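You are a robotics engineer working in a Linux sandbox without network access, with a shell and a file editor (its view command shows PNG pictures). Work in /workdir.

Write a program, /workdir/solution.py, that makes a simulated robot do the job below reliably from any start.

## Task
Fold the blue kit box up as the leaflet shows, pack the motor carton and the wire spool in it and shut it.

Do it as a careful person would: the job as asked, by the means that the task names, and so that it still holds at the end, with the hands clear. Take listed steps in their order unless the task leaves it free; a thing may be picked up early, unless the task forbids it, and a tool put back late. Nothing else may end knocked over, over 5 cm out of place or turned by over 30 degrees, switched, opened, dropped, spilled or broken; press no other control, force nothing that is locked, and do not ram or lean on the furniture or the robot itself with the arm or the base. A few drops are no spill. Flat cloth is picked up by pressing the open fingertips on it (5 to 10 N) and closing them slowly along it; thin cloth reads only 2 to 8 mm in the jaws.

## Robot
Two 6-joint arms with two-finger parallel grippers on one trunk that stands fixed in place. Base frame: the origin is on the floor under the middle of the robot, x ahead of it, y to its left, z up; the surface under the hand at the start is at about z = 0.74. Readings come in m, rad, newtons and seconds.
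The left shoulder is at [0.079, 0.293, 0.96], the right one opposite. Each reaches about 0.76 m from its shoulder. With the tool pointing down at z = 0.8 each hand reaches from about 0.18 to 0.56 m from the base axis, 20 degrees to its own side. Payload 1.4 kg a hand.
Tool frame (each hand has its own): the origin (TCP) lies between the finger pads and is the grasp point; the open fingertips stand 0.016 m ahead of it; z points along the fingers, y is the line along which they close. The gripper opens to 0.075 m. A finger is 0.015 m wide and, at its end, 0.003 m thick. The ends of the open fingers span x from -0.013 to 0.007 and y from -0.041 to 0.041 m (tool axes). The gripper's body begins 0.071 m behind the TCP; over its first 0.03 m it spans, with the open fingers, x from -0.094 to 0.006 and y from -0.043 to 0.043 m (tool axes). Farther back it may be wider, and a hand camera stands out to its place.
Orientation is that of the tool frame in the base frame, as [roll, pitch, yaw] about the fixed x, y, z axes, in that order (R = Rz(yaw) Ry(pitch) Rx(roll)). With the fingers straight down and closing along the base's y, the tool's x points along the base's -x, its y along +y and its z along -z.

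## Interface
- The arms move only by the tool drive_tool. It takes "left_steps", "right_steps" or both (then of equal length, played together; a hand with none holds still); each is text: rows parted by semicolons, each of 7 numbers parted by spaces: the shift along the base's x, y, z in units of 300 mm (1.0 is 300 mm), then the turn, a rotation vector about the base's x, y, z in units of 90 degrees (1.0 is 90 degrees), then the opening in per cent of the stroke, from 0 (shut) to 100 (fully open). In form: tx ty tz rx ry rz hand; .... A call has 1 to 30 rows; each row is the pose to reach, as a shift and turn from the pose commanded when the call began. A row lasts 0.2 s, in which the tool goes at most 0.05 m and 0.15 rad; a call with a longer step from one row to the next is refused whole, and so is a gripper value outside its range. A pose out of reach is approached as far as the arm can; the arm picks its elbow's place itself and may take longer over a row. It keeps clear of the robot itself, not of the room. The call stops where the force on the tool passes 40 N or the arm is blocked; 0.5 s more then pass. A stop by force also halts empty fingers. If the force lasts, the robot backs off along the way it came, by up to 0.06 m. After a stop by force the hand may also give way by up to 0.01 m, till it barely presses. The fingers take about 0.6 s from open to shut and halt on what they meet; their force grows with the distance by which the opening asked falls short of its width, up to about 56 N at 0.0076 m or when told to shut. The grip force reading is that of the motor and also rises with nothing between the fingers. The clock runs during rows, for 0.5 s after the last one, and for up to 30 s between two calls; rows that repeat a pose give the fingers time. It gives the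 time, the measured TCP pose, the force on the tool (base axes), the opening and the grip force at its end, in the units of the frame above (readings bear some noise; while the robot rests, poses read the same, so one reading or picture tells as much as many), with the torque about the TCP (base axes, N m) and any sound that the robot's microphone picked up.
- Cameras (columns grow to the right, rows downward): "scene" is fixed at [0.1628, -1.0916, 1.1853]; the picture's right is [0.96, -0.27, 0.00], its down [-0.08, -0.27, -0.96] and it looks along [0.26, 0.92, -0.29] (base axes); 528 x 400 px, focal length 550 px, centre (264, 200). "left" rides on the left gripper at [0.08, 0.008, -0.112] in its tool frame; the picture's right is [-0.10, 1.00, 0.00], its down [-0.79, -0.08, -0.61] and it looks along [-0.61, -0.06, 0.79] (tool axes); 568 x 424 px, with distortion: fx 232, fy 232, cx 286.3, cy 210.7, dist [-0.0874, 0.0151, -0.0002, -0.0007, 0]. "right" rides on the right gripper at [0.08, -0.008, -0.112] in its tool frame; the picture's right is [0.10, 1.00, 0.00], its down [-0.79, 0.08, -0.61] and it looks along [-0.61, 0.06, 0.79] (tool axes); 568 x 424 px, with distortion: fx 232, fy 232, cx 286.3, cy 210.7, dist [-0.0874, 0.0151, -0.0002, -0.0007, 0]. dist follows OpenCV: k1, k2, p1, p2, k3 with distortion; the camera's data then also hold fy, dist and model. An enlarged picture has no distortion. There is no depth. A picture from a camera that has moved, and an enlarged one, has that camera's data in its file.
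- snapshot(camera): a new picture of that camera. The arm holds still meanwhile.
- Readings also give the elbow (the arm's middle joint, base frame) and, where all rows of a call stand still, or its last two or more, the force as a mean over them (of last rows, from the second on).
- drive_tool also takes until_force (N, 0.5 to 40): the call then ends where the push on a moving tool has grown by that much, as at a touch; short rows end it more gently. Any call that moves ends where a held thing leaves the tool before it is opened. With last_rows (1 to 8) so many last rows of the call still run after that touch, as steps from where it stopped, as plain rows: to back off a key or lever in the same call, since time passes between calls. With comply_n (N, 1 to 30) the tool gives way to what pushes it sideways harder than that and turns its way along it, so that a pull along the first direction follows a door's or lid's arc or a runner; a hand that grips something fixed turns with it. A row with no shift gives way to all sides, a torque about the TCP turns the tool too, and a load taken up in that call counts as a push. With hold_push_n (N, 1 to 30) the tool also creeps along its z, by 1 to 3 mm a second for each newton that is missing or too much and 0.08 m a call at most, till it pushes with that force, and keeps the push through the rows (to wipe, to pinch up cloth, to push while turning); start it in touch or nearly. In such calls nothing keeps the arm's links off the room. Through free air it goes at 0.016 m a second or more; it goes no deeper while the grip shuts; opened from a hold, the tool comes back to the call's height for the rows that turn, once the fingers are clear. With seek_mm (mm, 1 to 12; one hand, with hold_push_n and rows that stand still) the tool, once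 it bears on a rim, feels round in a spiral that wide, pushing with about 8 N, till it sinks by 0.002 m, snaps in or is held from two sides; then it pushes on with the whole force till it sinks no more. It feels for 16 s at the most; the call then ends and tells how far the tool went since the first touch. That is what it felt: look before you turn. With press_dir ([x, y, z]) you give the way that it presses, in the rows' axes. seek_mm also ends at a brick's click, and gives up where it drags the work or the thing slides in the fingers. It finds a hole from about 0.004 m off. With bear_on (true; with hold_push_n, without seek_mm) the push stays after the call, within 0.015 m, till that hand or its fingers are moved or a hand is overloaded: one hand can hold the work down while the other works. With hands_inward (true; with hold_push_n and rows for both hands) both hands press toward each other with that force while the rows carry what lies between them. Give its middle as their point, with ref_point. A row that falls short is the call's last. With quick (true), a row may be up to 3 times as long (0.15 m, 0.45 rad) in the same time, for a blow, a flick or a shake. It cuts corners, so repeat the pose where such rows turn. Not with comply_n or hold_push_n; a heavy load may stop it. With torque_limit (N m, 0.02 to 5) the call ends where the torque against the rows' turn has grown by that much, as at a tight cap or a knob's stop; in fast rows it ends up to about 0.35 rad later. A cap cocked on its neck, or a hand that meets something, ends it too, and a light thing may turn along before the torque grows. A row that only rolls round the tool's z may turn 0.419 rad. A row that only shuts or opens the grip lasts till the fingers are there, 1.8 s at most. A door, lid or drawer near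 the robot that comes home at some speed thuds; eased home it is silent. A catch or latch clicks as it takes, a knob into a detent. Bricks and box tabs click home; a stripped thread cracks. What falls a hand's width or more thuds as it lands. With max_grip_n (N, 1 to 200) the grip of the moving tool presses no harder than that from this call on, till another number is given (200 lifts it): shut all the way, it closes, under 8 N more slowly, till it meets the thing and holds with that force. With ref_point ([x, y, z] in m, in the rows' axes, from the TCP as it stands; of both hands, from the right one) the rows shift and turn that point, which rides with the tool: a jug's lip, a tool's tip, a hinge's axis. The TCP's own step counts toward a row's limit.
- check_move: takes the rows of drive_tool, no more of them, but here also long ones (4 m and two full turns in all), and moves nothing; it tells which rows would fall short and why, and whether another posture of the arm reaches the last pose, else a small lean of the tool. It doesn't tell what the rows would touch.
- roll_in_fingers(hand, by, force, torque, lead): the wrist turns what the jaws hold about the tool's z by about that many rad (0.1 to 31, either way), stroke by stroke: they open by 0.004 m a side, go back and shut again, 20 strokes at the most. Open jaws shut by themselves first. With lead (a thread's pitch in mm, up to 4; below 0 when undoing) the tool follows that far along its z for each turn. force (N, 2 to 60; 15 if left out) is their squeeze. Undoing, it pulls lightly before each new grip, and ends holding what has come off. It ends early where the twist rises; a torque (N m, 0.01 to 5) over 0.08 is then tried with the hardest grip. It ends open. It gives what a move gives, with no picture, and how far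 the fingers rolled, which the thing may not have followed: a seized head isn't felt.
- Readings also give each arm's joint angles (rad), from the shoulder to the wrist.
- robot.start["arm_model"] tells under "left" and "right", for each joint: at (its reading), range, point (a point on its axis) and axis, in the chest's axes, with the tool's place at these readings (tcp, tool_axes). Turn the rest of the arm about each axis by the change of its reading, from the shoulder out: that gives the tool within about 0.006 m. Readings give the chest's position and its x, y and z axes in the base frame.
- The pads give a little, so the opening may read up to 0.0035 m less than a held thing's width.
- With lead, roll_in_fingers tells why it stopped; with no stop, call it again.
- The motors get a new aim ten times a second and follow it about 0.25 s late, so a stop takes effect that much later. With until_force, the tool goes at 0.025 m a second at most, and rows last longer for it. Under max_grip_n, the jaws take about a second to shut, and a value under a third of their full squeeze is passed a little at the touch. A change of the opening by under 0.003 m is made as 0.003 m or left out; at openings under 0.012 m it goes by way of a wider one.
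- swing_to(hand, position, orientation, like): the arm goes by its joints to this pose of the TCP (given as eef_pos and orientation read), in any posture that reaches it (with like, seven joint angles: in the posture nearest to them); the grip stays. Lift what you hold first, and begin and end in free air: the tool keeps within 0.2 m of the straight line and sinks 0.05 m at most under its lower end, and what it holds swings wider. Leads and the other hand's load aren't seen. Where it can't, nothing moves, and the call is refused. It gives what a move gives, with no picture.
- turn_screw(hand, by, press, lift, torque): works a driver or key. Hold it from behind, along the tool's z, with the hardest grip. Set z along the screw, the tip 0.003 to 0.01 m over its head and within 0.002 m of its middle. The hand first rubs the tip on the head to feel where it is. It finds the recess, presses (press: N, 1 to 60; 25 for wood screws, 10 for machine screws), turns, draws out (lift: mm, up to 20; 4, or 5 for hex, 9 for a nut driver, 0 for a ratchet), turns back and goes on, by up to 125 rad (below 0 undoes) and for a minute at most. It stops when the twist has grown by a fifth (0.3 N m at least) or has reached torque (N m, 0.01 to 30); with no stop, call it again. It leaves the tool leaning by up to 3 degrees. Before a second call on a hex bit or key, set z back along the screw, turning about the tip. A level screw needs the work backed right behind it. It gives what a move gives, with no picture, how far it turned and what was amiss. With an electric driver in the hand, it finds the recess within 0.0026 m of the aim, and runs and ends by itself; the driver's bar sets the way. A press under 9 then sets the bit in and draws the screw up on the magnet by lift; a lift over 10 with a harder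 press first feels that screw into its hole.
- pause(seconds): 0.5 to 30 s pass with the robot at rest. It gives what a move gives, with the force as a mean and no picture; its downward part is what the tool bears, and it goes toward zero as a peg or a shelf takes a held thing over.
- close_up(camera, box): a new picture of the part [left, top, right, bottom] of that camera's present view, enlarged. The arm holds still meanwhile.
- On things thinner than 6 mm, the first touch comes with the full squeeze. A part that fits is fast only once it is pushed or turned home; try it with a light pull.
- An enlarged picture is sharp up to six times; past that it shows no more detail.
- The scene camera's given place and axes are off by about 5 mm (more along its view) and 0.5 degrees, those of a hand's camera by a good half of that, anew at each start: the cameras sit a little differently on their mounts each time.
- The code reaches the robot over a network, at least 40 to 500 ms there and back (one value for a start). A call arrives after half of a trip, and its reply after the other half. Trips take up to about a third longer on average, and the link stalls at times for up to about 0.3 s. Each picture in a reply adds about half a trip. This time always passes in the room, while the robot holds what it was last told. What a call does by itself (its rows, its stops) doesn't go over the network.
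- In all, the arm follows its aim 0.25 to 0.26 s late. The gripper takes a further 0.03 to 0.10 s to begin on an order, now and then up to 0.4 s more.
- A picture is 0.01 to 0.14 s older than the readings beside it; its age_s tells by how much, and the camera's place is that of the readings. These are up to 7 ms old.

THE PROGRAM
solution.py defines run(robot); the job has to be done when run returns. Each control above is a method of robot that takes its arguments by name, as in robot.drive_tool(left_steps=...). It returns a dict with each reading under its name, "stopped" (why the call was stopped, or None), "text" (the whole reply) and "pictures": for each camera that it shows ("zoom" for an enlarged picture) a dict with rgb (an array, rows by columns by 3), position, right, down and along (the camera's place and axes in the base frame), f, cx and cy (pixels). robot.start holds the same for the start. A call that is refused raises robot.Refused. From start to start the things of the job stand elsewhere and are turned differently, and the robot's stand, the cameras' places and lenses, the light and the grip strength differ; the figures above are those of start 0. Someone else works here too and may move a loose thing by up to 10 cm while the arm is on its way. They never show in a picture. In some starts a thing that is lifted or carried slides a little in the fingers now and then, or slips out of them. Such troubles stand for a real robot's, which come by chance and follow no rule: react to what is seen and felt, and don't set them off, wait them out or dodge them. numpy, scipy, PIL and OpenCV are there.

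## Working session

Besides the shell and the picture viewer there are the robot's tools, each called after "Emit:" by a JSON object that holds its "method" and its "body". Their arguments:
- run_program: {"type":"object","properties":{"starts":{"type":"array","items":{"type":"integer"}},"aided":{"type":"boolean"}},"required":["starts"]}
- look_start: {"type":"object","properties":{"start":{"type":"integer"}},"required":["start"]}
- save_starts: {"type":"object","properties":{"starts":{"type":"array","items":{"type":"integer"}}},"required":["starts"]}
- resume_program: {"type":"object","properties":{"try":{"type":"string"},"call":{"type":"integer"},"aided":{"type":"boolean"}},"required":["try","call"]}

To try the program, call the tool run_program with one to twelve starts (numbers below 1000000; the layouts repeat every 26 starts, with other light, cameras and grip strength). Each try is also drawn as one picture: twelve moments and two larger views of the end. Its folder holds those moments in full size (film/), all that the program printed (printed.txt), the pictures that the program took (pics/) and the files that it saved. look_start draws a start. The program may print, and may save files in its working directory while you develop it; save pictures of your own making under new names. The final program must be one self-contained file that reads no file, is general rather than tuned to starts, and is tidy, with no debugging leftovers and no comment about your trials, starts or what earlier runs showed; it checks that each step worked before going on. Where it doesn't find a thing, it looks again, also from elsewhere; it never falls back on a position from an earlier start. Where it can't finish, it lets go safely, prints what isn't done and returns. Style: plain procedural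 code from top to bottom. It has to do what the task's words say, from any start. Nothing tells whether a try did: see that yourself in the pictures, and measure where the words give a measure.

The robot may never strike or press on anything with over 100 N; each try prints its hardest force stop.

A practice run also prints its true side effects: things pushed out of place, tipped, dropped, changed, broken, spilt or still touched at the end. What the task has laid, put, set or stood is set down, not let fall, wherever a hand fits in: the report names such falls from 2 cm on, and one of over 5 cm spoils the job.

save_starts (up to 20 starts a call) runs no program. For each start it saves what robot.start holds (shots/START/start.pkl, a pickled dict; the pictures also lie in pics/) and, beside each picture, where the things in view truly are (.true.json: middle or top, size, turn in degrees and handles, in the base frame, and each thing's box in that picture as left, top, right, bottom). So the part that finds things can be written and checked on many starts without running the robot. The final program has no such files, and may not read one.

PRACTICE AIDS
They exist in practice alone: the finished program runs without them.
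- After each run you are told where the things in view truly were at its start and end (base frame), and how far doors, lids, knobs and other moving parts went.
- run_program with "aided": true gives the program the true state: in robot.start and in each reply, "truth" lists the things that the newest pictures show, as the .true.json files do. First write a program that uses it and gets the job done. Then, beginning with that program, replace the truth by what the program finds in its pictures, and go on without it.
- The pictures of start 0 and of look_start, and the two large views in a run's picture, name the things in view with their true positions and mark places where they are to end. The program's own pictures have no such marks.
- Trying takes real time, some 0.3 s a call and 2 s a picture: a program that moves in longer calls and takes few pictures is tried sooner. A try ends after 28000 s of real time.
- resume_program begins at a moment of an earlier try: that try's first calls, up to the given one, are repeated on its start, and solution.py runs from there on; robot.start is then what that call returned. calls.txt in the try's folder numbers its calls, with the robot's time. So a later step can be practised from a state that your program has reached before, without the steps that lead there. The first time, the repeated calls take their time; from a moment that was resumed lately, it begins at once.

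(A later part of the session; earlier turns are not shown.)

```bash
cd /workdir; cat src/d_moves.py
```

```text
# ---------------------------------------------------------------- handling

SHOULDERS = {LEFT: np.array([60, 300]), RIGHT: np.array([60, -300])}
WALL_GRIP = np.array([-73.4, 10, 15]), upright(-90), 0


def outward(hand, point):
    """The heading and the distance of a point, in base axes, from this hand's shoulder."""
    x, y = point[:2] - SHOULDERS[hand]
    return np.degrees(np.arctan2(y, x)), np.hypot(x, y)


def over_table(hand, point, height, wedge=None, gap=0, lean=0):
    """A pose over a point in base axes, leaning as far as the reach demands; `wedge` may be turned half round."""
    heading, distance = outward(hand, np.array(point))
    wedge = heading if wedge is None else heading + wrap(2 * (wedge - heading)) / 2
    axes = upright(wedge, max(lean, (distance - 410) * 0.17), heading)
    return to_box((np.array([*point[:2], TABLE + height]), axes, gap))


def viewpoint(aim, wedge, lean, towards, distance=280):
    """The pose from which the camera sees a point just clear of the fingers; all is given in base axes."""
    axes = upright(wedge, lean, towards)
    return to_box((aim + axes @ ([-80, 0, 128] - distance * np.array([-0.45, 0, 0.89])), axes, 0))


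def is_seen(hand, *unknown, aim=(0, 0, 0), **options):
    """Look at the box from above, and from other places if that fails."""
    rotation, origin = box_frame()
    for wedge, lean, distance in ((0, 20, 280), (-45, 25, 300), (30, 20, 340)):
        travel(hand, viewpoint(origin + rotation @ aim + 50 * hand * V, wedge * hand, lean, -60 * hand, distance))
        if look(hand, *unknown, **options):
            return True
    return False


def inspect(hand, *unknown, **options):
    """Find the box; a panel that shows from nowhere keeps the angle that it should have."""
    if not (is_seen(hand, *unknown, **options) or unknown and is_seen(hand, **options)):
        raise Unfinished("the box is not to be seen")


def hold_down(hand, point, axes=None, force=12):
    """Keep the box in place with one hand, and find it with the other; False if it has been moved meanwhile."""
    press(hand, point, box_frame()[0].T @ upright(0, 22, -72 * hand) if axes is None else axes, force)
    inspect(-hand)
    return length(fingertip(hand)[0] - point) < 18


def withdraw(hand):
    rise(hand)
    park(hand)


def holds_card(hand):
    return 1 < jaw_gap(hand) < 6


def scoop(hand, name, along, toward, width):
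    """Slide the lower finger under a panel whose edge stands a little off the table, and pinch it."""
    def pinch(radius, gap):
        return on_panel(name, 32, along, radius, toward, 25, gap, others={"front": 0, "top": 0})

    def low(radius, height):
        away = PANELS[name].away
        return shifted(pinch(0, 45), 23.7 * (Z * cos(32) - away * sin(32)) + radius * away + (height - 1.5) * Z)

    travel(hand, low(width + 35, 60))
    move(hand, low(width + 22, 20))
    move(hand, low(width + 16, 0), step=10)
    move(hand, low(width + 16, 5.5))
    settle(hand, low(17, 5), 3, (1, 1, 0), step=6)
    relax(hand)
    normal = Z * cos(32) - PANELS[name].away * sin(32)
    move(hand, *(shifted(pinch(14, gap), gap / 2 * normal) for gap in (34, 22, 10, 0)), dwell=0.6)
    return holds_card(hand)


def grasp(hand, pose, gap=40, distance=70):
    """Come along the fingers with open jaws, and shut them at a pose."""
    pose = shifted(pose, gap=gap)
    travel(hand, backed(pose, distance))
    settle(hand, pose, 3)
    set_jaws(hand, 0, max_grip_n=200)


def let_go(hand, gap=24, distance=70):
    """Take the load off the fingers, open them and back away."""
    relax(hand)
    pose = shifted(fingertip(hand), gap=S.arm[hand].command[2])
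    move(hand, pose)
    set_jaws(hand, gap, 0.4, max_grip_n=200)
    move(hand, backed(shifted(pose, gap=gap), distance))


def steps(first, last, step=7.5):
    return np.linspace(first, last, int(abs(last - first) / step) + 2)[1:]


def overfold(hand, name, pose_at, first, last, rest, sink=0):
    """Swing a pinched panel too far, wait until its crease has set, and let it go where it should rest."""
    move(hand, *(shifted(pose_at(angle), -sink * Z) for angle in steps(first, last)), dwell=4)
    move(hand, *(pose_at(angle) for angle in steps(last, rest)))
    let_go(hand)
    S.angles[name] = rest


def carried(pose, place, share=1):
    """A pose that is fixed to the box, when that has gone a share of the way to a place in base axes."""
    return to_box(to_base(pose, S.state[-3:] + share * (np.array(place) - S.state[-3:])))


def pitched(pose, angle):
    """A pose that is fixed to the box, when that is tipped forward over its front edge."""
    return shifted(swung(pose, turn(V, -angle), -77 * U), -angle / 6 * Z)


def is_at(place, distance, angle):
    return length(S.state[-3:-1] - place[:2]) < distance and abs(S.state[-1] - place[2]) < angle


def note_slide(distance):
    S.state[-3:-1] += distance * box_frame()[0][:2, 0]


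def drag_blank(place):
    """Drag the flat blank with a fingertip on each of its sides."""
    spots = {hand: (np.array([-55, 108 * hand, CARD]), np.eye(3), 0) for hand in HAND}
    axes = {hand: over_table(hand, to_base(spots[hand])[0], 0, lean=10)[1] for hand in HAND}
    for hand in HAND:
        press(hand, spots[hand][0], axes[hand], 7)
    way = place - S.state[-3:]
    count = int(max(length(way[:2]) / 10, abs(way[2]) / 5)) + 1
    for share in np.minimum(1, np.arange(1, count + 3) / count):
        there = S.state[-3:] + way * [min(1, 1.5 * share), min(1, 1.5 * share), share]
        poses = {hand: [(carried(spots[hand], there)[0], axes[hand], 0)] for hand in HAND}
        for hand, arm in S.arm.items():
            ahead = poses[hand][0][0] - fingertip(hand)[0]
            arm.push = box_frame()[0] @ np.r_[4.5 * ahead[:2] / max(10, length(ahead[:2])), -7]
        move_together(poses, step=8)
    for hand in HAND:
        relax(hand)
    move_together({hand: [shifted(fingertip(hand), height * Z, 0) for height in (2, 70)] for hand in HAND})
    S.state[-3:] = place


def carry_by_side(place, pitch=0):
    """Take the box to a place by its raised right side, and tip it forward on the way."""
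    def pose_at(angle, part):
        return pitched(on_panel("right side", angle, -10, 16, U, 12), part * pitch)

    angle = S.angles["right side"]
    grasp(RIGHT, pose_at(angle, 0))
    if holds_card(RIGHT):
        relax(RIGHT)
        way = ((0.37, 0), (0.67, 0.1), (0.74, 0.3), (0.74, 0.5), (0.74, 0.7), (0.81, 0.85), (1, 1))
        poses = [carried(pose_at(angle + share * (95 - angle), part), place, share) for part, share in way]
        move(RIGHT, *poses)
        correct(RIGHT, poses[-1], (1, 1, 0))
        S.state[-3:] = place
        move(RIGHT, pose_at(95, 1), dwell=2)
        move(RIGHT, *(pose_at(95, part) for part in (0.55, 0.25, 0)))
    let_go(RIGHT, 40)


def holds_wall():
    return 7 < jaw_gap(RIGHT) < 13


def take_box(place):
    """Grip the locked front wall with the right hand, slide the box to a place and hold it down there."""
    grasp(RIGHT, WALL_GRIP, distance=85)
    if not holds_wall():
        return False
    relax(RIGHT)
    move(RIGHT, shifted(WALL_GRIP, 3 * Z))
    settle(RIGHT, shifted(carried(WALL_GRIP, place), 3 * Z), 4, (1, 1, 0), step=20)
    S.state[-3:] = place
    move(RIGHT, shifted(WALL_GRIP, -14 * Z))
    return holds_wall()


def station(hand, place, *unknown, distance=22, angle=8):
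    """Find the box with this hand's camera, and bring it to a place if it is not there."""
    for _ in range(6):
        inspect(hand, *unknown)
        if is_at(place, distance, angle):
            return
        for other in HAND:
            park(other)
        if "front" in S.locked:
            take_box(place)
            let_go(RIGHT, 40, 85)
        elif S.angles["right side"] > 40:
            carry_by_side(place)
        else:
            drag_blank(place)
        park(-hand)
    raise Unfinished("the box does not come within reach")


def locate(name):
    """Find an item, first where it was seen last and then all over its side of the table."""
    hand = ITEMS[name].hand
    spots = [(x, y * hand) for x, y in ((430, 260), (430, 130), (430, 390), (530, 230), (330, 260), (480, 0))]
    for spot in [S.items[name][:2]] + spots if name in S.items else spots:
        travel(hand, backed(over_table(hand, spot, 0, gap=STROKE), 150))
        place = find_item(hand, name, spot, 170)
        if place is not None:
            S.items[name] = place
            return
    raise Unfinished(f"the {name} is not to be seen")


def holds_item(name):
    return abs(jaw_gap(ITEMS[name].hand) - ITEMS[name].width) < 7


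def pick(name):
    """Take an item from the table, after a last look from right above it."""
    hand = ITEMS[name].hand
    locate(name)
    for _ in range(4):
        expected = S.items[name]
        wedge = expected[2] if name == "carton" else None
        travel(hand, backed(over_table(hand, expected, 5, wedge, STROKE), 125))
        place = find_item(hand, name, expected, 120)
        if place is None:
            locate(name)
            continue
        S.items[name] = place
        if length(place[:2] - expected[:2]) < 15:
            pose = over_table(hand, place, 5, place[2] if name == "carton" else None, STROKE)
            settle(hand, backed(pose, 40), 3)
            move(hand, pose, step=15)
            if fingertip(hand)[0][2] < 15:
                set_jaws(hand, 0, 1, max_grip_n=20)
                if holds_item(name):
                    return True
            let_go(hand, STROKE)
    return False


def put(name, *way):
    """Carry the held item along a way and set it down at the last pose; False if it slipped out."""
    hand = ITEMS[name].hand
    relax(hand)
    for pose in [shifted(fingertip(hand), 14 * Z, 0), *way[:-1]]:
        settle(hand, pose, 4, step=22)
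        if not holds_item(name):
            break
    else:
        move(hand, way[-1], step=10)
    held = holds_item(name)
    S.items[name] = to_base(fingertip(hand))[0]
    let_go(hand, min(STROKE, ITEMS[name].width + 20), 90)
    return held
```

```bash
cd /workdir; cat src/e_steps.py
```

```text
# ---------------------------------------------------------------- the steps

# Places of the box, as x, y and heading, at which the arms can reach what each step needs.
LENGTHWISE = 385, 0, 0
CROSSWISE = 405, -20, 88
LID_TO_LEFT_ARM = 430, -55, 103
LID_AWAY = 420, -60, 55
LOOSE = 9  # the jaw gap that keeps the rolled wall together and still lets it slide


def find_blank():
    for hand in HAND:
        park(hand)
    found = 0
    for hand in HAND:
        for x, y, wedge in ((440, 50, 0), (440, -30, -50), (480, 120, 20), (400, -100, 0)):
            travel(hand, viewpoint(np.array([x, y * hand, TABLE]), wedge * hand, 20, -45 * hand, 340))
            if look(hand, moved=3 if found else 60, tipped=0, distance=190, angle=70):
                found += 1
                if found % 2 == 0:
                    break
        park(hand)
    return found >= 3


def set_aside(name):
    """Move an item out of the way of the blank, close over the table."""
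    hand, spot = ITEMS[name].hand, ITEMS[name].aside
    locate(name)
    if length(S.items[name][:2] - spot) > 45 and pick(name):
        put(name, over_table(hand, spot, 19), over_table(hand, spot, 3))
        locate(name)
    park(hand)
    return length(S.items[name][:2] - spot) <= 45


def lay_straight():
    station(RIGHT, LENGTHWISE, distance=14, angle=4)
    return True


def calibrate():
    """Look at the blank in many postures, which tells how each arm departs from its readings."""
    views = ((0, 15, -45), (55, 25, -20), (10, 45, -90), (-60, 45, -130), (-140, 30, -45), (-100, 20, -90),
             (-90, 40, 10), (-20, 35, 40))
    found = {}
    for hand in (RIGHT, LEFT):
        found[hand] = 0
        for wedge, lean, towards in views:
            travel(hand, viewpoint(box_frame()[1] + 20 * U, wedge * hand, lean, towards * hand))
            found[hand] += look(hand, moved=0.1, tipped=0)
        park(hand)
    return min(found.values()) >= 5


def lever_blank():
    """With the left side held down, catch the right edge on a finger pad and flick it up, so that it stays raised."""
    def finger(v, z):
        axes = upright(0, 10, 90)
        return np.array([-20, v, z]) + 38.7 * axes[:, 1], axes, STROKE

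    travel(RIGHT, finger(-155, 45))
    move(RIGHT, finger(-145, -6), step=8)
    move(RIGHT, finger(-110, -4), step=4)
    arc = [finger(86.5 - 216.5 * cos(a) + 20 * cos(a / 2), 4 + 216.5 * sin(a) - 20 * sin(a / 2))
           for a in (10, 21, 33, 42)]
    move(RIGHT, *arc, *arc[-1:] * 5, *arc[-2::-1], finger(-150, 45), step=145, quick=True)
    move(RIGHT, finger(-150, 90))
    inspect(RIGHT, tipped=4)


def side_pose(side, angle):
    return on_panel(HAND[side] + " side", angle, 5, 16, U, 25)


def take_side(side):
    name = HAND[side] + " side"
    if S.angles[name] < 40:
        return 32 * scoop(side, name, 5, U, 43)
    grasp(side, side_pose(side, S.angles[name]))
    return S.angles[name] * holds_card(side)


def fold_right_side():
    """Fold the right side up; lifting the blank by it first also starts the left side's crease."""
    station(LEFT, LENGTHWISE, "left side", "right side")
    if not hold_down(LEFT, (-10, 112, CARD), force=14):
        return False
    if S.angles["right side"] < 10:
        lever_blank()
    if not take_side(RIGHT):
        return False

    def lifted(tilt, angle):
        return shifted(side_pose(RIGHT, angle), 173 * np.array([0, 1 - cos(tilt), sin(tilt)]))

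    move(RIGHT, *(lifted(*pair) for pair in ((10, 40), (20, 50), (30, 60), (38, 72))), dwell=2)
    withdraw(LEFT)
    move(RIGHT, *(lifted(*pair) for pair in ((24, 70), (12, 75), (0, 80))))
    overfold(RIGHT, "right side", lambda angle: side_pose(RIGHT, angle), 80, 141, 80, 7)
    S.angles["left side"] = 12
    park(RIGHT)
    inspect(LEFT, "right side", "left side")
    return S.angles["right side"] > 74 and S.angles["left side"] > 5


def fold_left_side():
    park(LEFT)
    station(RIGHT, LENGTHWISE, "left side")
    if not hold_down(RIGHT, (10, -40, CARD)):
        return False
    angle = take_side(LEFT)
    if not angle:
        return False
    withdraw(RIGHT)
    overfold(LEFT, "left side", lambda angle: side_pose(LEFT, angle), angle, 141, 80, 7)
    park(LEFT)
    inspect(RIGHT, "left side")
    return S.angles["left side"] > 74


def roll_flap(hand, name, along, radius, toward, first, last, flip=False, slant=90):
    """Pinch an ear or a wing with the fingers along its crease, and fold it by rolling the wrist."""
    def pose_at(angle):
        return on_panel(name, angle, along, radius, toward, slant, flip=flip)

    first = max(first, S.angles[name])
    grasp(hand, (pose_at(S.angles[name])[0], pose_at(first)[1], 0), 40 + (first - S.angles[name]) / 2.5, 75)
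    if not holds_card(hand):
        return False
    overfold(hand, name, pose_at, first, last, 0.58 * last)
    return True


def fold_front_ear(side):
    name = HAND[side] + " front ear"
    station(-side, LENGTHWISE, name)
    if not hold_down(-side, (70, -45 * side, CARD)):
        return False
    if not roll_flap(side, name, 106 * side, 35, -side * V, 36, 160, slant=100):
        return False
    inspect(side, name)
    withdraw(-side)
    return S.angles[name] > 84


def turn_crosswise():
    """Turn the box by its right side; tipping it forward meanwhile starts the front wall's crease."""
    park(LEFT)
    inspect(RIGHT, "front")
    carry_by_side(CROSSWISE, 27)
    S.angles["front"] = 10
    inspect(RIGHT, "front", moved=20)
    return S.angles["front"] > 6


def crease_front_wall():
    """Raise the front wall by the inner wall's edge, then fold the inner wall over."""
    def pose_at(front, inner):
        return on_panel("inner", inner - 8, 10, 14, -V, 28, others={"front": front, "top": 8})

    station(LEFT, CROSSWISE, "front")
    if not hold_down(LEFT, (55, 0, CARD), upright(-80, 45, -165)):
        return False
    if S.angles["front"] + S.angles["inner"] < 40:
        scoop(RIGHT, "inner", 10, -V, 44.5)
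    else:
        grasp(RIGHT, pose_at(S.angles["front"], S.angles["top"] + S.angles["inner"]))
    if not holds_card(RIGHT):
        return False
    relax(RIGHT)
    move(RIGHT, *(shifted(pose_at(angle, 12), angle / 7 * U) for angle in (30, 50, 70, 90, 98)), dwell=3)
    move(RIGHT, pose_at(80, 10), pose_at(58, 10), shifted(pose_at(40, 45), -5 * Z),
         shifted(pose_at(22, 80), (-4, 0, -10)))
    withdraw(LEFT)
    move(RIGHT, *(shifted(pose_at(front, inner), -14 * Z) for front, inner in ((10, 115), (4, 145))), dwell=3)
    move(RIGHT, pose_at(22, 105), pose_at(35, 72))
    let_go(RIGHT)
    S.angles.update(front=35, top=2, inner=65)
    inspect(RIGHT, "front", "inner")
    return S.angles["front"] > 28 and S.angles["top"] + S.angles["inner"] > 50


def straddle(u, z, lean, gap):
    """The open right hand astride the front wall, given by the tip of the finger that stays outside."""
    axes = upright(-90, lean, 0)
    return np.array([u, -39, z]) + gap / 2 * axes[:, 1], axes, gap


def touch_ridge():
    """Feel for the narrow ridge of the rolled wall with the left fingertip; gives the pose that rests on it."""
    for u in (-71, -76, -66):
        ridge = np.array([u, 70, 50]), upright(160, 28, -115), 0
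        relax(LEFT)
        move(LEFT, shifted(fingertip(LEFT), max(0, 62 - fingertip(LEFT)[0][2]) * Z, 0))
        settle(LEFT, shifted(ridge, 6 * Z), 1.5)
        push(LEFT, ridge, -4 * Z)
        if length(fingertip(LEFT)[0] - ridge[0]) < 5:
            return ridge
    return None


def press_tabs_home():
    """Bear on the ridge harder and harder, while the right hand keeps the wall loosely together and slides down it."""
    beside = np.array([10, 120, 120]), upright(-150, 35, -125), 0
    above = np.array([-58, 90, 85]), upright(160, 28, -115), 0
    move(LEFT, beside)
    look(LEFT, tipped=1)
    travel(LEFT, above)
    ridge, grip = touch_ridge(), shifted(fingertip(RIGHT), gap=LOOSE)
    for force in (14, 23, 26, 29, 32) if ridge else ():
        push(LEFT, ridge, -force * Z, dwell=force / 20)
        if force > 20 and not S.clicks:
            push(RIGHT, grip, -force / 3 * Z, dwell=1.4)
        if S.clicks or fingertip(LEFT)[0][2] < 30:
            break
    push(RIGHT, grip, -3 * Z)
    relax(LEFT)
    move(LEFT, shifted(fingertip(LEFT), gap=0), shifted(above, (-10, -15, -20)), above, step=20)
    travel(LEFT, beside)


def lock_front_wall():
    """Curl the wall over the ears between the open jaws, then press its top down until the tabs click home."""
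    lift = [straddle(u, z, 46, 43) for u, z in ((-160, 90), (-155, 31), (-110, 31), (-92, 29))]
    curl = [straddle(-78, *row) for row in ((27, 46, 43), (24, 42, 43), (19, 37, 42), (15, 32, 39), (14, 27, 34),
                                            (14, 22, 29), (14, 17, 24), (14, 7, 17), (14, 0, 12))]
    station(LEFT, CROSSWISE)
    if not hold_down(LEFT, (55, 0, CARD), upright(-80, 45, -165)):
        return False
    travel(RIGHT, lift[0])
    settle(RIGHT, lift[1], 3)
    move(RIGHT, *lift[2:], step=15)
    for pose in curl:
        push(RIGHT, pose, (4, 0, -3))
        if correct(RIGHT, pose, (0, 0.5, 1), 0.7) > 3:
            move(RIGHT, pose)
    set_jaws(RIGHT, 0, 1)
    together = holds_wall()
    relax(RIGHT)
    grip = fingertip(RIGHT)
    for gap in (13, LOOSE):
        push(RIGHT, shifted(grip, gap=gap), -2 * Z, dwell=1)
    note_slide(fingertip(RIGHT)[0][0] - WALL_GRIP[0][0])
    rolled = {"front": 90, "top": 57, "inner": 121, "left side": 90, "right side": 90,
              "left front ear": 90, "right front ear": 90}
    unrolled = {**S.angles, "front": 55, "top": 30 if together else 2, "inner": 70}
    S.angles, S.locked = {**S.angles, **rolled}, {"base", *rolled}
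    rise(LEFT)
    for _ in range(2):
        if together and not S.clicks:
            press_tabs_home()
    if not S.clicks:
        relax(RIGHT)
        move(RIGHT, *curl[::-1], *lift[::-1], step=8)
        S.angles, S.locked = unrolled, {"base"}
        return False
    park(LEFT)
    let_go(RIGHT, 40, 85)
    S.angles.update(top=77, inner=102)
    return True


def fold_back_ear(side):
    name = HAND[side] + " back ear"
    park(LEFT)
    station(RIGHT, CROSSWISE, name)
    if not hold_down(RIGHT, (-62, 10, 44), upright(-90, 50, 0)):
        return False
    if not roll_flap(LEFT, name, 106.5 * side, 36 if side == LEFT else 41, -side * V, 20 * (side == LEFT), 162,
                     flip=side == RIGHT):
        return False
    inspect(LEFT, name)
    rise(RIGHT, 100)
    return S.angles[name] > 84


def behind_lid(angle, radius):
    """The left fingertip on the outside of the lid, where that and the back wall stand in one plane."""
    point = np.array([76.5 + radius * cos(angle) + 7 * sin(angle), 10, 1.5 + radius * sin(angle) - 7 * cos(angle)])
    return point, upright(-90, 90 - min(angle + 27, 60), 180), 0


def reach_under_lid():
    pose = behind_lid(9, 172)
    travel(LEFT, shifted(pose, (95, 0, 130)))
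    move(LEFT, shifted(pose, (80, 0, 12)), shifted(pose, (50, 0, 3)), pose)


def hold_box():
    """Have the right hand hold the box where the left one reaches the lid."""
    if holds_wall():
        return True
    park(LEFT)
    inspect(RIGHT)
    return take_box(LID_TO_LEFT_ARM)


def raise_back_wall():
    """Tip the box forward, so that a finger gets under the lid, and push lid and back wall upright."""
    if not hold_box():
        return False
    inspect(LEFT, "back", aim=(80, 0, 40))
    move(RIGHT, pitched(WALL_GRIP, 16))
    reach_under_lid()
    move(RIGHT, shifted(WALL_GRIP, -14 * Z))
    arc = ((25, 180), (45, 190), (70, 190), (85, 170), (92, 140), (98, 120), (106, 110))
    move(LEFT, *(behind_lid(*pair) for pair in arc), step=20, dwell=4)
    move(LEFT, *(behind_lid(*pair) for pair in ((90, 150), (70, 200), (60, 260))))
    S.angles.update(back=42, lid=7)
    inspect(LEFT, "back", aim=(100, 0, 90))
    return S.angles["back"] > 28


def fold_wing(side):
    name = HAND[side] + " wing"
    if not holds_wall() and hold_box():
        inspect(LEFT, "back", name, aim=(100, 0, 90))
    if not holds_wall() or not roll_flap(LEFT, name, 228, 24, -U, 15 * (side == LEFT), 157):
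        return False
    inspect(LEFT, name, aim=(100, 0, 90))
    return S.angles[name] > 80


def fold_lid_flap():
    """Bring the lid down by its flap, fold that over against the table, and raise the lid again."""
    def pose_at(back, flap, lid=0):
        return on_panel("flap", flap, 25, 16, -V, 15, others={"back": back, "lid": lid})

    if not holds_wall() and hold_box():
        inspect(LEFT, "back", "flap", aim=(100, 0, 90))
    back, flap = S.angles["back"], S.angles["flap"]
    grasp(LEFT, pose_at(back, flap, S.angles["lid"]))
    if not holds_card(LEFT):
        return False
    relax(LEFT)
    move(LEFT, *(pose_at(back * (1 - share), flap + share * (80 - flap)) for share in (0.25, 0.5, 0.75, 1)))
    move(LEFT, *(shifted(pose_at(0, angle), -5 * Z) for angle in steps(80, 139)), dwell=4)
    move(LEFT, pose_at(0, 110), pose_at(5, 85), pose_at(20, 80), pose_at(48, 76), dwell=3)
    move(LEFT, pose_at(26, 80))
    let_go(LEFT)
    S.angles.update(back=20, lid=6, flap=77)
    inspect(LEFT, "back", "flap", aim=(100, 0, 60))
    return S.angles["flap"] > 62


def release_box():
    park(LEFT)
    if holds_wall():
        let_go(RIGHT, 40, 85)
    station(RIGHT, LID_AWAY, distance=18, angle=6)
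    return True


def pack(name):
    """Carry an item close over the table, lift it over the wall and set it down in the box."""
    def over(point, height):
        return over_table(hand, box_frame()[1] + box_frame()[0] @ point, height, S.state[-1] - 90)

    hand = ITEMS[name].hand
    spot, outside = ((10, 35, 0), (0, 150, 0)) if hand == LEFT else ((-5, -38, 0), (-135, -38, 0))
    park(-hand)
    station(hand, LID_AWAY, distance=30, angle=10)
    if not pick(name):
        return False
    here = fingertip(hand)[0] * [1, 1, 0]
    way = [over(here, 80)] if length(here) < 160 else [over(outside, 19), over(outside, 80)]
    put(name, *way, over(spot, 80), over(spot, 5))
    inspect(hand)
    travel(hand, shifted(backed(over(spot, 0), 150), gap=STROKE))
    place = find_item(hand, name, to_base(over(spot, 0))[0], 24, CARD)
    park(hand)
    return place is not None


def on_lid(angle, clear=1.5):
    """The left fingertip on the middle of the lid, where the back wall is upright."""
    point = np.array([76.5 - 80 * sin(angle) + clear * cos(angle), 10, 45 + 80 * cos(angle) + clear * sin(angle)])
    return point, upright(-90, 90 - min(50 + 0.6 * angle, 75), 180), 0


def on_flap(lid, flap):
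    """The right fingertip on the outside of the lid's flap, and always clear of the front wall."""
    rotation, shift = fold({**S.angles, "back": 90, "lid": lid, "flap": flap})["flap"]
    return rotation @ [np.interp(lid, [74, 81], [283, 277]), 10, -4] + shift, upright(-90, 45, 0), 0


def lid_angle():
    """How far the lid is down, going by the left fingertip on it."""
    u, _, z = fingertip(LEFT)[0]
    return np.degrees(np.arctan2(76.5 - u, z - 46))


def tuck_flap():
    """Bend the flap inward with the right fingertip, and lower the lid until the flap is behind the front wall."""
    move(RIGHT, on_flap(lid_angle(), 40))
    for flap in (70, 90, 108):
        settle(RIGHT, on_flap(lid_angle(), flap), 3, limit=30, step=10)
    for _ in range(9):
        angle = min(lid_angle() + 4, 81)
        poses = {LEFT: [on_lid(angle)], RIGHT: [on_flap(angle, 110)]}
        move_together(poses, step=6)
        if lid_angle() > 78.5:
            break
        correct(LEFT, poses[LEFT][0], (0, 0, 1), limit=45)
        correct(RIGHT, poses[RIGHT][0], gain=0.6, limit=30)
    relax(RIGHT)
    away = fingertip(RIGHT)
    move(RIGHT, shifted(away, (-15, 0, 8), 0), shifted(away, (-55, 0, 60), 0), step=10)
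    return lid_angle() > 72


def lid_is_shut():
    """Tell whether the picture shows a shut box or one that has sprung open."""
    fits = []
    for back, lid, flap in ((90, 92, 87), (52, 46, 80)):
        S.angles.update(back=back, lid=lid, flap=flap)
        seen = is_seen(RIGHT, "lid")
        fits.append((seen * S.matched, dict(S.angles)))
    S.angles = max(fits[::-1], key=lambda fit: fit[0])[1]
    return S.angles["back"] > 80 and S.angles["lid"] > 86


def shut_lid():
    """Push the lid over with the left hand, while the right one stops the box and then tucks the flap in."""
    park(LEFT)
    station(RIGHT, LID_TO_LEFT_ARM, "back", distance=18, angle=6)
    stop = np.array([-85, 10, 6]), upright(-90, 25, 0), 0
    travel(RIGHT, shifted(stop, (-15, 0, 80)))
    move(RIGHT, shifted(stop, (-8, 0, 8)))
    settle(RIGHT, stop)
    if fingertip(RIGHT)[0][2] > 13:
        return False
    reach_under_lid()
    move(LEFT, *(behind_lid(*pair) for pair in ((30, 172), (50, 172), (70, 170), (85, 150), (92, 130))), step=20)
    move(LEFT, *(shifted(on_lid(angle, 6), -angle / 6 * U) for angle in (10, 25, 40, 55, 65)), step=15)
    note_slide(fingertip(RIGHT)[0][0] + 81)
    relax(RIGHT)
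    move(RIGHT, shifted(stop, (-15, 0, 14)), (np.array([-120, 10, 100]), upright(-90, 45, 0), 0))
    settle(LEFT, on_lid(64), 2.5, (0.3, 0, 1), 30)
    if lid_angle() > 55 and tuck_flap():
        push(LEFT, on_lid(88), (-1, 0, -3), step=4)
        relax(LEFT)
        push(LEFT, on_lid(92), (-2, 0, -8), dwell=5)
    rise(LEFT, 160)
    park(LEFT)
    shut = lid_is_shut()
    park(RIGHT)
    return shut


STEPS = [
    ("find the blank", find_blank),
    ("move the carton out of the way", lambda: set_aside("carton")),
    ("move the spool out of the way", lambda: set_aside("spool")),
    ("lay the blank straight", lay_straight),
    ("calibrate the hands", calibrate),
    ("fold the right side up", fold_right_side),
    ("fold the left side up", fold_left_side),
    ("fold the left front ear in", lambda: fold_front_ear(LEFT)),
    ("fold the right front ear in", lambda: fold_front_ear(RIGHT)),
    ("turn the box", turn_crosswise),
    ("fold the front wall up", crease_front_wall),
    ("roll the front wall over and lock it", lock_front_wall),
    ("fold the left back ear in", lambda: fold_back_ear(LEFT)),
    ("fold the right back ear in", lambda: fold_back_ear(RIGHT)),
    ("fold the back wall up", raise_back_wall),
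    ("fold the left wing", lambda: fold_wing(LEFT)),
    ("fold the right wing", lambda: fold_wing(RIGHT)),
    ("fold the lid's flap", fold_lid_flap),
    ("turn the box for packing", release_box),
    ("pack the carton", lambda: pack("carton")),
    ("pack the spool", lambda: pack("spool")),
    ("shut the lid", shut_lid),
]


def clear_hands():
    """Let go of whatever is held, and take both hands off the work."""
    for hand in HAND:
        if jaw_gap(hand) > 1 and S.arm[hand].command[2] <= LOOSE:
            let_go(hand, min(STROKE, jaw_gap(hand) + 25))
        withdraw(hand)


def attempt(step):
    for _ in range(3):
        if step():
            return True
        clear_hands()
    return False


def run(robot):
    begin(robot)
    for number, (_, step) in enumerate(STEPS):
        try:
            done = attempt(step)
        except (Unfinished, robot.Refused) as reason:
            print(f"Stopped: {reason}")
            clear_hands()
            done = False
        if not done:
            print("Not done: " + "; ".join(text for text, _ in STEPS[number:]))
            return
    print("The box is folded, packed and shut.")
```

```bash
cd /workdir; cat src/c_see.py; cat dev/b.sh; cat dev/lg.sh; cat dev/ed.py; ls dev runs | tail -80
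```

```text
# ---------------------------------------------------------------- seeing

def project(picture, points):
    """Pixels of points given in the camera's axes."""
    x, y = (points[..., i] / np.maximum(points[..., 2], 1) for i in range(2))
    k1, k2, p1, p2 = picture["dist"][:4]
    square = np.minimum(x * x + y * y, 4)
    radial = 1 + k1 * square + k2 * square * square
    x, y = (x * radial + 2 * p1 * x * y + p2 * (square + 2 * x * x),
            y * radial + 2 * p2 * x * y + p1 * (square + 2 * y * y))
    return np.stack([picture["cx"] + picture["f"] * x, picture["cy"] + picture["f"] * y], -1) - 0.5


def rays(picture, pixels):
    flat = (np.asarray(pixels, float) + 0.5 - [picture["cx"], picture["cy"]]) / picture["f"]
    flat = cv2.undistortPointsIter(flat.reshape(-1, 1, 2), np.eye(3), np.array(picture["dist"], float),
                                   None, None, (cv2.TERM_CRITERIA_COUNT, 12, 0))
    return np.insert(flat.reshape(-1, 2), 2, 1, 1)


def sample(image, pixels, outside=0):
    pixels = pixels.astype("f4")
    return cv2.remap(image, pixels[..., 0], pixels[..., 1], cv2.INTER_LINEAR, borderValue=outside)


def hand_hulls(gap):
    """Convex pieces of a gripper in tool axes, each given by sections of (z, least x, most x, least y, most y)."""
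    pieces = [[(z, -95, 9, -45, 45) for z in (-58, -85)], [(z, -75, -14, -30, 30) for z in (-80, -200)]]
    for side in (1, -1):
        inner = side * gap / 2
        finger = [(z, x, 7, inner, inner + side * thick) for z, x, thick in
                  ((17, -8, 3), (-10, -34, 7), (-45, -70, 24), (-66, -95, 25))]
        pieces += [finger[i:i + 2] for i in range(3)]
    return [np.array([(x, y, z) for z, *span in piece for x in span[:2] for y in span[2:]]) for piece in pieces]


def camera_pose(hand, picture, errors):
    """The true axes and place of the camera that took a picture, in base axes."""
    arm = S.arm[hand]
    axes, place = camera_frame(picture)
    tool = axes @ arm.camera_axes.T
    shift, rotation = pose_error(hand, joints(hand), errors)
    mounted = rotation @ tool @ from_rotvec(errors[9:12])
    return (mounted @ arm.camera_axes,
            place - tool @ arm.camera + shift + rotation @ tool @ errors[6:9] + mounted @ arm.camera)


def take_picture(hand):
    """A picture with its measures of blue and the mask of what the two grippers hide."""
    picture = dict(S.robot.snapshot(camera=HAND[hand])["pictures"][HAND[hand]])
    rgb = picture["rgb"].astype("f4")
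    blue = rgb @ np.float32([-0.25, -0.75, 1])
    picture["blue"] = cv2.GaussianBlur(blue, (0, 0), 0.6)
    picture["share"] = cv2.GaussianBlur(blue, (0, 0), 0.8) / (cv2.GaussianBlur(rgb[..., 2], (0, 0), 0.8) + 12)
    picture["hidden"] = hidden = np.zeros(blue.shape, "f4")
    axes, place = camera_pose(hand, picture, S.state[ERRORS[hand]])
    for other in HAND:
        tip, tool, gap = to_base(fingertip(other))
        for hull in hand_hulls(gap):
            points = (hull[:, None] + (hull - hull[:, None]) * np.linspace(0, 1, 5)[:, None, None, None]).reshape(-1, 3)
            points = ((points - TIP) @ tool.T + tip - place) @ axes
            points = points[(points[:, 2] > 10) & (length(points[:, :2]) < 2 * points[:, 2])]
            if len(points) > 2:
                outline = cv2.convexHull(np.round(project(picture, points)).astype(np.int32))
                cv2.fillPoly(hidden, [outline], 1)
                cv2.polylines(hidden, [outline], True, 1, 8)
    return picture


def box_in_camera(hand, picture, state):
    axes, place = camera_pose(hand, picture, state[ERRORS[hand]])
    rotation, origin = box_frame(state[-3:])
    return axes.T @ rotation, axes.T @ (origin - place)


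def cast(angles, origin, directions):
    """The panel that each ray meets first, and whether it meets one of its printed faces."""
    nearest, number = np.full(len(directions), np.inf), np.full(len(directions), -1)
    on_face = np.zeros(len(directions), bool)
    for i, (panel, (rotation, shift)) in enumerate(zip(PANELS.values(), fold(angles).values())):
        start, way = rotation.T @ (origin - shift), directions @ rotation
        normals = np.vstack([Z, -Z, np.insert(panel.normals, 2, 0, 1)])
        slope = way @ normals.T + 1e-12
        depth = (np.r_[CARD / 2, CARD / 2, panel.offsets] - normals @ start) / slope
        entries = np.where(slope < 0, depth, -np.inf)
        entry = entries.max(1)
        hit = (entry > 0) & (entry < np.minimum(nearest, np.where(slope > 0, depth, np.inf).min(1)))
        face = entries.argmax(1) < 2
        for slot in [] if panel.parent else SLOTS:
            spot = (start + way * entry[:, None])[:, :2]
            face &= ~((spot > slot.min(0)) & (spot < slot.max(0))).all(1)
        nearest[hit], number[hit], on_face[hit] = entry[hit], i, face[hit]
    return number, on_face


def visible_rims(picture, rotation, shift, angles, chosen=slice(None)):
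    """Rim points where blue should meet something else: their place, pixel, outward direction and panel."""
    samples = RIM_SAMPLES[chosen]
    numbers, faces = samples[:, 0].astype(int), samples[:, 1:2]
    points, axes = folded_points(angles, numbers, np.c_[samples[:, 2:4], faces * CARD / 2])
    eye, seen = -rotation.T @ shift, points @ rotation.T + shift
    pixels = project(picture, seen)
    facing = ((eye - points) * axes[:, :, 2] * faces).sum(1) > 0.12 * length(seen)
    keep = (facing & (length(seen[:, :2]) < 1.9 * seen[:, 2]) & (pixels > 3).all(1)
            & (pixels < np.array(picture["blue"].shape[::-1]) - 4).all(1))
    points, pixels, numbers, faces = points[keep], pixels[keep], numbers[keep], faces[keep]
    if not keep.any():
        return points, pixels, pixels, numbers
    rims = np.einsum("nij,nj->ni", axes[keep, :, :2], samples[keep, 4:])
    along = project(picture, (points + rims) @ rotation.T + shift) - pixels
    outward = along[:, ::-1] * [-1, 1] * faces / (length(along)[:, None] + 1e-9)
    probes = np.vstack([pixels + distance * outward for distance in (-1.2, 0.6, 1.6)])
    met, on_face = (part.reshape(3, -1) for part in cast(angles, eye, rays(picture, probes) @ rotation))
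    keep = (met[0] == numbers) & on_face[0] & ~on_face[1:].any(0) & (sample(picture["hidden"], pixels[None])[0] == 0)
    return points[keep], pixels[keep], outward[keep], numbers[keep]


def find_rims(picture, pixels, outward, reach):
    """How far outward from each pixel the blue really ends, and whether such an edge was found."""
    steps = np.arange(-reach - 2, reach + 2.1, 0.5)
    lines = pixels[:, None] + steps[:, None] * outward[:, None]
    blue, share = sample(picture["blue"], lines), sample(picture["share"], lines)
    hidden = sample(picture["hidden"], lines, 1)
    drop, inside = blue[:, 2:-6] - blue[:, 6:-2], share[:, :-8]
    good = (inside > 0.2) & (np.minimum(share[:, 8:], share[:, 6:-2]) < 0.6 * inside) & (drop > 4)
    good &= (hidden[:, 8:] + hidden[:, :-8] == 0) & (drop >= np.roll(drop, 1, 1)) & (drop > np.roll(drop, -1, 1))
    score = good * np.minimum(drop / np.maximum(blue[:, :-8], 8), 0.7) / (1 + (steps[4:-4] / reach) ** 2)
    row, best = np.arange(len(pixels)), score[:, 1:-1].argmax(1) + 1
    before, peak, after = (drop[row, best + i] for i in (-1, 0, 1))
    offset = 0.25 * (after - before) / np.maximum(2 * peak - before - after, 1e-3)
    return steps[4:-4][best] + np.clip(offset, -0.5, 0.5), score[row, best] > 0.1


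def hangs_on(name):
    """Which of the panels move with this one."""
    return np.array([name in panel.chain for panel in PANELS.values()])


def fit_box(picture, rotation, shift, angles, spread, free, reaches):
    """Fit the box's pose in the camera, and the angles of the `free` panels, to the rims in a picture.

    `spread` is the covariance of the pose beforehand; `free` gives the spread of each angle.
    """
    angles, change = dict(angles), np.zeros(6 + len(free))
    prior = np.diag(np.r_[np.zeros(6), 1 / np.radians(list(free.values())) ** 2])
    prior[:6, :6] = np.linalg.inv(spread)
    for reach in reaches:
        points, pixels, outward, numbers = visible_rims(picture, rotation, shift, angles)
        if len(points) < 20:
            return SimpleNamespace(count=0, quality=0, change=change[:6])
        offsets, found = find_rims(picture, pixels, outward, reach)
        slope = np.stack([((project(picture, (points + axis) @ rotation.T + shift) - pixels) * outward).sum(1)
                          for axis in (U, V, Z)], 1)
        columns, places = [slope, np.cross(points, slope)], fold(angles)
        for name in free:
            panel, (axes, origin) = PANELS[name], places[name]
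            motion = np.cross(axes @ panel.axis, points - axes @ panel.point - origin)
            columns.append((hangs_on(name)[numbers] * (motion * slope).sum(1))[:, None])
        jacobian, step = np.hstack(columns), np.zeros(len(change))
        for i in range(6):
            misfit = (offsets - jacobian @ step) / max(0.7, 0.5 * reach * 0.7 ** i)
            weights = found / ((1 + misfit ** 2) * max(1, reach / 3)) ** 2
            information = jacobian.T @ (jacobian * weights[:, None]) + prior
            step = np.linalg.solve(information, jacobian.T @ (weights * offsets) - prior @ change)
        rotation, shift, change = rotation @ from_rotvec(step[3:6]), shift + rotation @ step[:3], change + step
        angles.update({name: angles[name] + np.degrees(bend) for name, bend in zip(free, step[6:])})
    matched = found & (np.abs(offsets - jacobian @ step) < 1.2)
    return SimpleNamespace(rotation=rotation, shift=shift, angles=angles, change=change[:6], count=matched.sum(),
                           quality=matched.mean(), matched=matched, numbers=numbers,
                           spread=np.linalg.inv(information)[:6, :6])


def scan_angle(picture, fit, name):
    """The angle at which a panel, with all that hangs on it, best matches the rims and the blue of the picture."""
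    chosen = hangs_on(name)[RIM_SAMPLES[:, 0].astype(int)]
    grid = 6 * np.argwhere(picture["hidden"][::6, ::6] == 0)
    blue, ways = picture["share"][tuple(grid.T)] > 0.2, rays(picture, grid[:, ::-1]) @ fit.rotation
    tried, scores = np.arange(-12, 100, 3.0), []
    for angle in tried:
        angles = {**fit.angles, name: angle}
        _, pixels, outward, _ = visible_rims(picture, fit.rotation, fit.shift, angles, chosen)
        found = find_rims(picture, pixels, outward, 3)[1] if len(pixels) else np.zeros(0)
        wrong = np.sum(blue != (cast(angles, -fit.rotation.T @ fit.shift, ways)[0] >= 0))
        scores.append(np.sum(found - 0.4) - 0.7 * wrong - 0.03 * abs(angle - S.angles[name]))
    return tried[np.argmax(scores)]


def search_box(hand, picture, distance, angle):
    """The place within this distance and angle of the expected one at which the box covers the most blue."""
    points = folded_points(S.angles, FACE_SAMPLES[:, 0], np.insert(FACE_SAMPLES[:, 1:], 2, 0, 1))[0]
    axes, eye = camera_pose(hand, picture, S.state[ERRORS[hand]])
    blue = np.where(picture["hidden"] > 0, 0.4, picture["share"] > 0.2).astype("f4")
    best = S.state[-3:]
    for step, part in ((16, 3), (4, 1)):
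        grid = np.mgrid[-distance:distance + 1:step, -distance:distance + 1:step, :1].reshape(3, -1).T
        candidates = []
        for heading in best[2] + np.arange(-angle, angle + 0.1, step / 2.5):
            rotation, origin = box_frame([*best[:2], heading])
            seen = ((points[::part] @ rotation.T + origin - eye) @ axes + (grid @ axes)[:, None]).astype("f4")
            scores = sample(blue, project(picture, seen), 0.4).mean(1)
            candidates.append((scores.max(), *(origin + grid[scores.argmax()])[:2], heading))
        best, distance, angle = np.array(max(candidates)[1:]), 20, 8
    return best


def match_box(hand, picture, place, moved, tipped, unknown):
    """Fit the box to a picture, starting from a place; gives the fit and the filter's state after it."""
    state, covariance = np.r_[S.state[:-3], place], S.covariance.copy()
    covariance[-3:, -3:] += np.diag([moved, moved, moved / 2.5]) ** 2
    rotation, shift = box_in_camera(hand, picture, state)
    jacobian = np.zeros((6, len(state)))
    for i in np.r_[ERRORS[hand], 44:47]:
        moved_rotation, moved_shift = box_in_camera(hand, picture, state + 1e-4 * (np.arange(47) == i))
        jacobian[:, i] = np.r_[rotation.T @ (moved_shift - shift), to_rotvec(rotation.T @ moved_rotation)] / 1e-4
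    noise = np.array([0.6, 0.6, 0.45, 0.0025, 0.0025, 0.0025]) + tipped * np.array([0, 0, 1.5, 0.017, 0.017, 0])
    spread = jacobian @ covariance @ jacobian.T + np.diag(noise ** 2)
    free = {name: 8 if abs(angle) > 3 else 2 for name, angle in S.angles.items() if name not in S.locked}
    fit = fit_box(picture, rotation, shift, S.angles, spread, free, (24, 16, 10, 6, 4, 3, 2))
    for name in unknown:
        if fit.count:
            fit.angles.update({other: S.angles[other] for other, panel in PANELS.items() if name in panel.chain})
            fit.angles[name], change = scan_angle(picture, fit, name), fit.change
            fit = fit_box(picture, fit.rotation, fit.shift, fit.angles, spread, free, (9, 6, 4, 3, 2))
            fit.change = fit.change + change
    gain = covariance @ jacobian.T @ np.linalg.inv(spread)
    fit.trusted = fit.count > 60 and fit.quality > 0.5 and fit.change @ np.linalg.solve(spread, fit.change) < 40
    for name in unknown if fit.trusted else ():
        matched = fit.matched[hangs_on(name)[fit.numbers]]
        fit.trusted &= matched.sum() >= max(7, 0.45 * len(matched))
    if fit.trusted:
        fit.state, fit.covariance = state + gain @ fit.change, covariance - gain @ (spread - fit.spread) @ gain.T
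    return fit


def look(hand, *unknown, moved=10, tipped=0.3, distance=130, angle=45):
    """Find the box in this hand's picture; that also refines the arm's errors and the panels' angles.

    The box may have moved by about `moved`, and tipped by `tipped`; the `unknown` panels may be at any angle.
    """
    picture = take_picture(hand)
    fit = match_box(hand, picture, S.state[-3:], moved, tipped, unknown)
    if not fit.trusted or fit.quality < 0.7:
        other = match_box(hand, picture, search_box(hand, picture, distance, angle), 25, tipped, unknown)
        if other.trusted and (not fit.trusted or other.count > 1.15 * fit.count):
            fit = other
    if fit.trusted:
        S.state, S.covariance, S.angles, S.matched = fit.state, fit.covariance, fit.angles, fit.count
    return fit.trusted


def item_pattern(name, heading):
    """An item's colour measure seen from above, at 2 mm a pixel: a green disc, or a yellow label with a dark stripe."""
    x, y = np.mgrid[-48:49:2, -48:49:2]
    if name == "spool":
        return np.clip((25.5 - np.hypot(x, y)) / 3, 0, 1).astype("f4")
    along, across = x * cos(heading) + y * sin(heading), y * cos(heading) - x * sin(heading)
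    inside = np.clip((1 - np.maximum(np.abs(along) - 35, np.abs(across) - 22.5)) / 2, 0, 1)
    return (inside * np.clip((across + 9) / 2, -1, 1)).astype("f4")


def find_item(hand, name, near, distance, floor=0):
    """Look for an item within a distance of a point; gives its x, y and heading in base axes, or None."""
    picture, item = take_picture(hand), ITEMS[name]
    red, green, blue = cv2.GaussianBlur(picture["rgb"].astype("f4"), (0, 0), 0.7).transpose(2, 0, 1)
    if name == "spool":
        colour = np.clip((green - np.maximum(red, blue)) / (green + 15), 0, 0.4) ** 1.5
    else:
        colour = (green - blue) / (red + 15)
    span = np.arange(-distance - 48, distance + 49, 2)
    grid = np.stack(np.meshgrid(near[0] + span, near[1] + span, TABLE + floor + item.seen_at, indexing="ij"), -1)
    axes, eye = camera_pose(hand, picture, S.state[ERRORS[hand]])
    points = (grid[:, :, 0] - eye) @ axes
    pixels = project(picture, points)
    unseen = (sample(picture["hidden"], pixels, 1) > 0) | (length(points[..., :2]) > 1.8 * points[..., 2])
    plan = sample(colour, pixels)
    plain = unseen | (sample(picture["share"], pixels) > 0.2)
    plan[plain] = np.median(plan[~plain]) if (~plain).any() else 0
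    # An item is whole in view, and stands out in its colour from all that lies around it.
    smooth = cv2.GaussianBlur(plan, (0, 0), 4)
    ring = cv2.circle(np.zeros((71, 71), "u1"), (35, 35), item.ring // 2, 1)
    alone = cv2.dilate(smooth, np.ones((9, 9), "u1")) - cv2.dilate(smooth, ring)
    covered = [cv2.filter2D(unseen.astype("f4"), -1, part / part.sum()) for part in (np.ones((29, 29)), ring)]
    likely = ((alone > item.contrast) & (covered[0] < 0.05) & (covered[1] < 0.25))[24:-24, 24:-24]
    matches = []
    for heading in range(0, 1 if name == "spool" else 360, 4):
        score = cv2.matchTemplate(plan, item_pattern(name, heading), cv2.TM_CCOEFF_NORMED) * likely
        i, j = np.unravel_index(score.argmax(), score.shape)
        matches.append((score[i, j], *grid[i + 24, j + 24, 0, :2], heading, alone[i + 24, j + 24]))
    S.match = max(matches)
    return np.array(max(matches)[1:4]) if max(matches)[0] > item.likeness else None
# usage: b.sh STOP TRIES [run stage] [extra.py]   builds the dev program;  b.sh final builds the final one
cd /workdir
python - "$@" <<'P'
import sys,glob,pickle
src="\n\n".join(open(f).read() for f in sorted(glob.glob('src/[a-y]_*.py')))
a=sys.argv[1:]
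if a[0]!='final':
    extra=''
    if a[-1].endswith('.py'): extra=open(a.pop()).read()
    res=(a[2],int(a[3])) if len(a)>2 else None
    src+="\nSTOP=%d; TRIES=%d; RESUME=%r\n"%(int(a[0]),int(a[1]),res)+open('dev/harness.py').read()+"\n"+extra
    if res and res[1]<=40: print('resume',res[0],'call',pickle.load(open('runs/%s/stage%02d.pkl'%res,'rb'))[2])
else:
    src=src.replace("    S.match = max(matches)\n","")
compile(src,'s','exec'); open('solution.py','w').write(src)
P
# lg.sh [run-glob] [from-stage] [to-stage]
d=/workdir/runs/$1; [ -n "$1" -a -d $d ] || d=$(ls -d /workdir/runs/${1:-*}* | tail -1); sed -n "/#### stage ${2:-[0-9]*} /,/#### stage ${3:-99} /p" $d/log.txt | grep -v '^  File\|^    [a-zr~^]\|^      \|^Traceback' | sed 's/  */ /g; s/box(\(-\?[01],\)\{3\}t0)//' | cut -c1-170
def edit(path, pairs):
    s=open('/workdir/src/'+path).read()
    for a,b in pairs:
        if isinstance(a,tuple):
            i=s.index(a[0]); j=s.index(a[1],i); s=s[:i]+b+s[j:]
        else:
            assert s.count(a)==1,(a,s.count(a)); s=s.replace(a,b)
    open('/workdir/src/'+path,'w').write(s)
026_start14
027_start14
028_start14
029_start14
030_start14
031_start14
032_start14
033_start14
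034_start14
035_start14
036_start14
037_start14
038_start14
039_start14
040_start14
041_start14
042_start14
043_start14
044_start14
045_start14
046_start14
047_start14
048_start14
049_start14
050_start14
051_start14
052_start14
053_start14
054_start14
055_start14
056_start14
057_start14
058_start14
058_start20
058_start3
058_start7
059_start14
060_start14
061_start14
062_start14
063_start14
064_start14
065_start14
066_start14
067_start14
068_start14
069_start14
070_start14
071_start14
072_start14
073_start14
074_start14
075_start14
076_start14
077_start14
078_start14
079_start14
080_start14
081_start14
082_start14
083_start0
083_start1
083_start15
083_start2
083_start3
083_start8
084_start0
084_start1
084_start15
084_start2
084_start3
084_start8
085_start10
085_start17
085_start20
085_start4
085_start5
085_start6
085_start7
085_start9
```

```bash
cd /workdir; grep -n "def side_pose" -A95 runs/084_start0/solution.py | sed -n 1,110p
```

```text
1097:def side_pose(side, angle):
1098-    return on_panel(HAND[side] + " side", angle, 5, 16, U, 25)
1099-
1100-
1101-def take_side(side):
1102-    name = HAND[side] + " side"
1103-    if S.angles[name] < 40:
1104-        return 32 * scoop(side, name, 5, U, 43)
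1105-    grasp(side, side_pose(side, S.angles[name]))
1106-    return S.angles[name] * holds_card(side)
1107-
1108-
1109-def fold_right_side():
1110-    """Fold the right side up; lifting the blank by it first also starts the left side's crease."""
1111-    station(LEFT, LENGTHWISE, "left side", "right side")
1112-    if not hold_down(LEFT, (-10, 112, CARD), force=14):
1113-        return False
1114-    if S.angles["right side"] < 10:
1115-        lever_blank()
1116-    if not take_side(RIGHT):
1117-        return False
1118-
1119-    def lifted(tilt, angle):
1120-        return shifted(side_pose(RIGHT, angle), 173 * np.array([0, 1 - cos(tilt), sin(tilt)]))
1121-
1122-    move(RIGHT, *(lifted(*pair) for pair in ((10, 40), (20, 50), (30, 60), (38, 72))), dwell=2)
1123-    withdraw(LEFT)
1124-    move(RIGHT, *(lifted(*pair) for pair in ((24, 70), (12, 75), (0, 80))))
1125-    overfold(RIGHT, "right side", lambda angle: side_pose(RIGHT, angle), 80, 112, 64, 7)
1126-    S.angles["left side"] = 10
1127-    park(RIGHT)
1128-    inspect(LEFT, "right side", "left side")
1129-    return S.angles["right side"] > 50 and S.angles["left side"] > 5
1130-
1131-
1132-def fold_left_side():
1133-    park(LEFT)
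1134-    station(RIGHT, LENGTHWISE, "left side")
1135-    if not hold_down(RIGHT, (10, -40, CARD)):
1136-        return False
1137-    angle = take_side(LEFT)
1138-    if not angle:
1139-        return False
1140-    overfold(LEFT, "left side", lambda angle: side_pose(LEFT, angle), angle, 105, 60, 4)
1141-    withdraw(RIGHT)
1142-    inspect(LEFT, "left side")
1143-    return S.angles["left side"] > 48
1144-
1145-
1146-def square_side(side):
1147-    """Push a side far over with a fingertip from outside, so that it springs back to upright."""
1148-    def finger(angle):
1149-        clear = 1.5 + 3 * sin(angle)
1150-        v, z = 86.5 + 33 * cos(angle) + clear * sin(angle), 1.5 + 33 * sin(angle) - clear * cos(angle)
1151-        return np.array([0, side * v, z]), upright(0, 12, -90 * side), 0
1152-
1153-    name = HAND[side] + " side"
1154-    park(side)
1155-    station(-side, LENGTHWISE, name)
1156-    if not hold_down(-side, (10, -40 * side, CARD)):
1157-        return False
1158-    travel(side, shifted(finger(90), (0, 42 * side, 50)))
1159-    move(side, shifted(finger(90), (0, 38 * side, -3)))
1160-    for last in (151, 156, 161):
1161-        move(side, *(finger(angle) for angle in steps(80, last, 15)), step=12)
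1162-        settle(side, finger(last), 1.5, (0, 0.4, 1))
1163-        wait(side, 3)
1164-        relax(side)
1165-        move(side, *(finger(angle) for angle in steps(last, 75, 15)), shifted(finger(90), (0, 25 * side, 50)))
1166-        S.angles[name] = 0.58 * last
1167-        inspect(side, name)
1168-        if S.angles[name] > 84:
1169-            break
1170-        travel(side, shifted(finger(90), (0, 25 * side, 50)))
1171-    withdraw(-side)
1172-    return S.angles[name] > 80
1173-
1174-
1175-def roll_flap(hand, name, along, radius, toward, first, last, flip=False, slant=90):
1176-    """Pinch an ear or a wing with the fingers along its crease, and fold it by rolling the wrist."""
1177-    def pose_at(angle):
1178-        return on_panel(name, angle, along, radius, toward, slant, flip=flip)
1179-
1180-    first = max(first, S.angles[name])
1181-    grasp(hand, (pose_at(S.angles[name])[0], pose_at(first)[1], 0), 40 + (first - S.angles[name]) / 2.5, 75)
1182-    if not holds_card(hand):
1183-        return False
1184-    overfold(hand, name, pose_at, first, last, 0.58 * last)
1185-    return True
1186-
1187-
1188-def fold_front_ear(side):
1189-    name = HAND[side] + " front ear"
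1190-    station(-side, LENGTHWISE, name)
1191-    if not hold_down(-side, (70, -45 * side, CARD)):
1192-        return False
```

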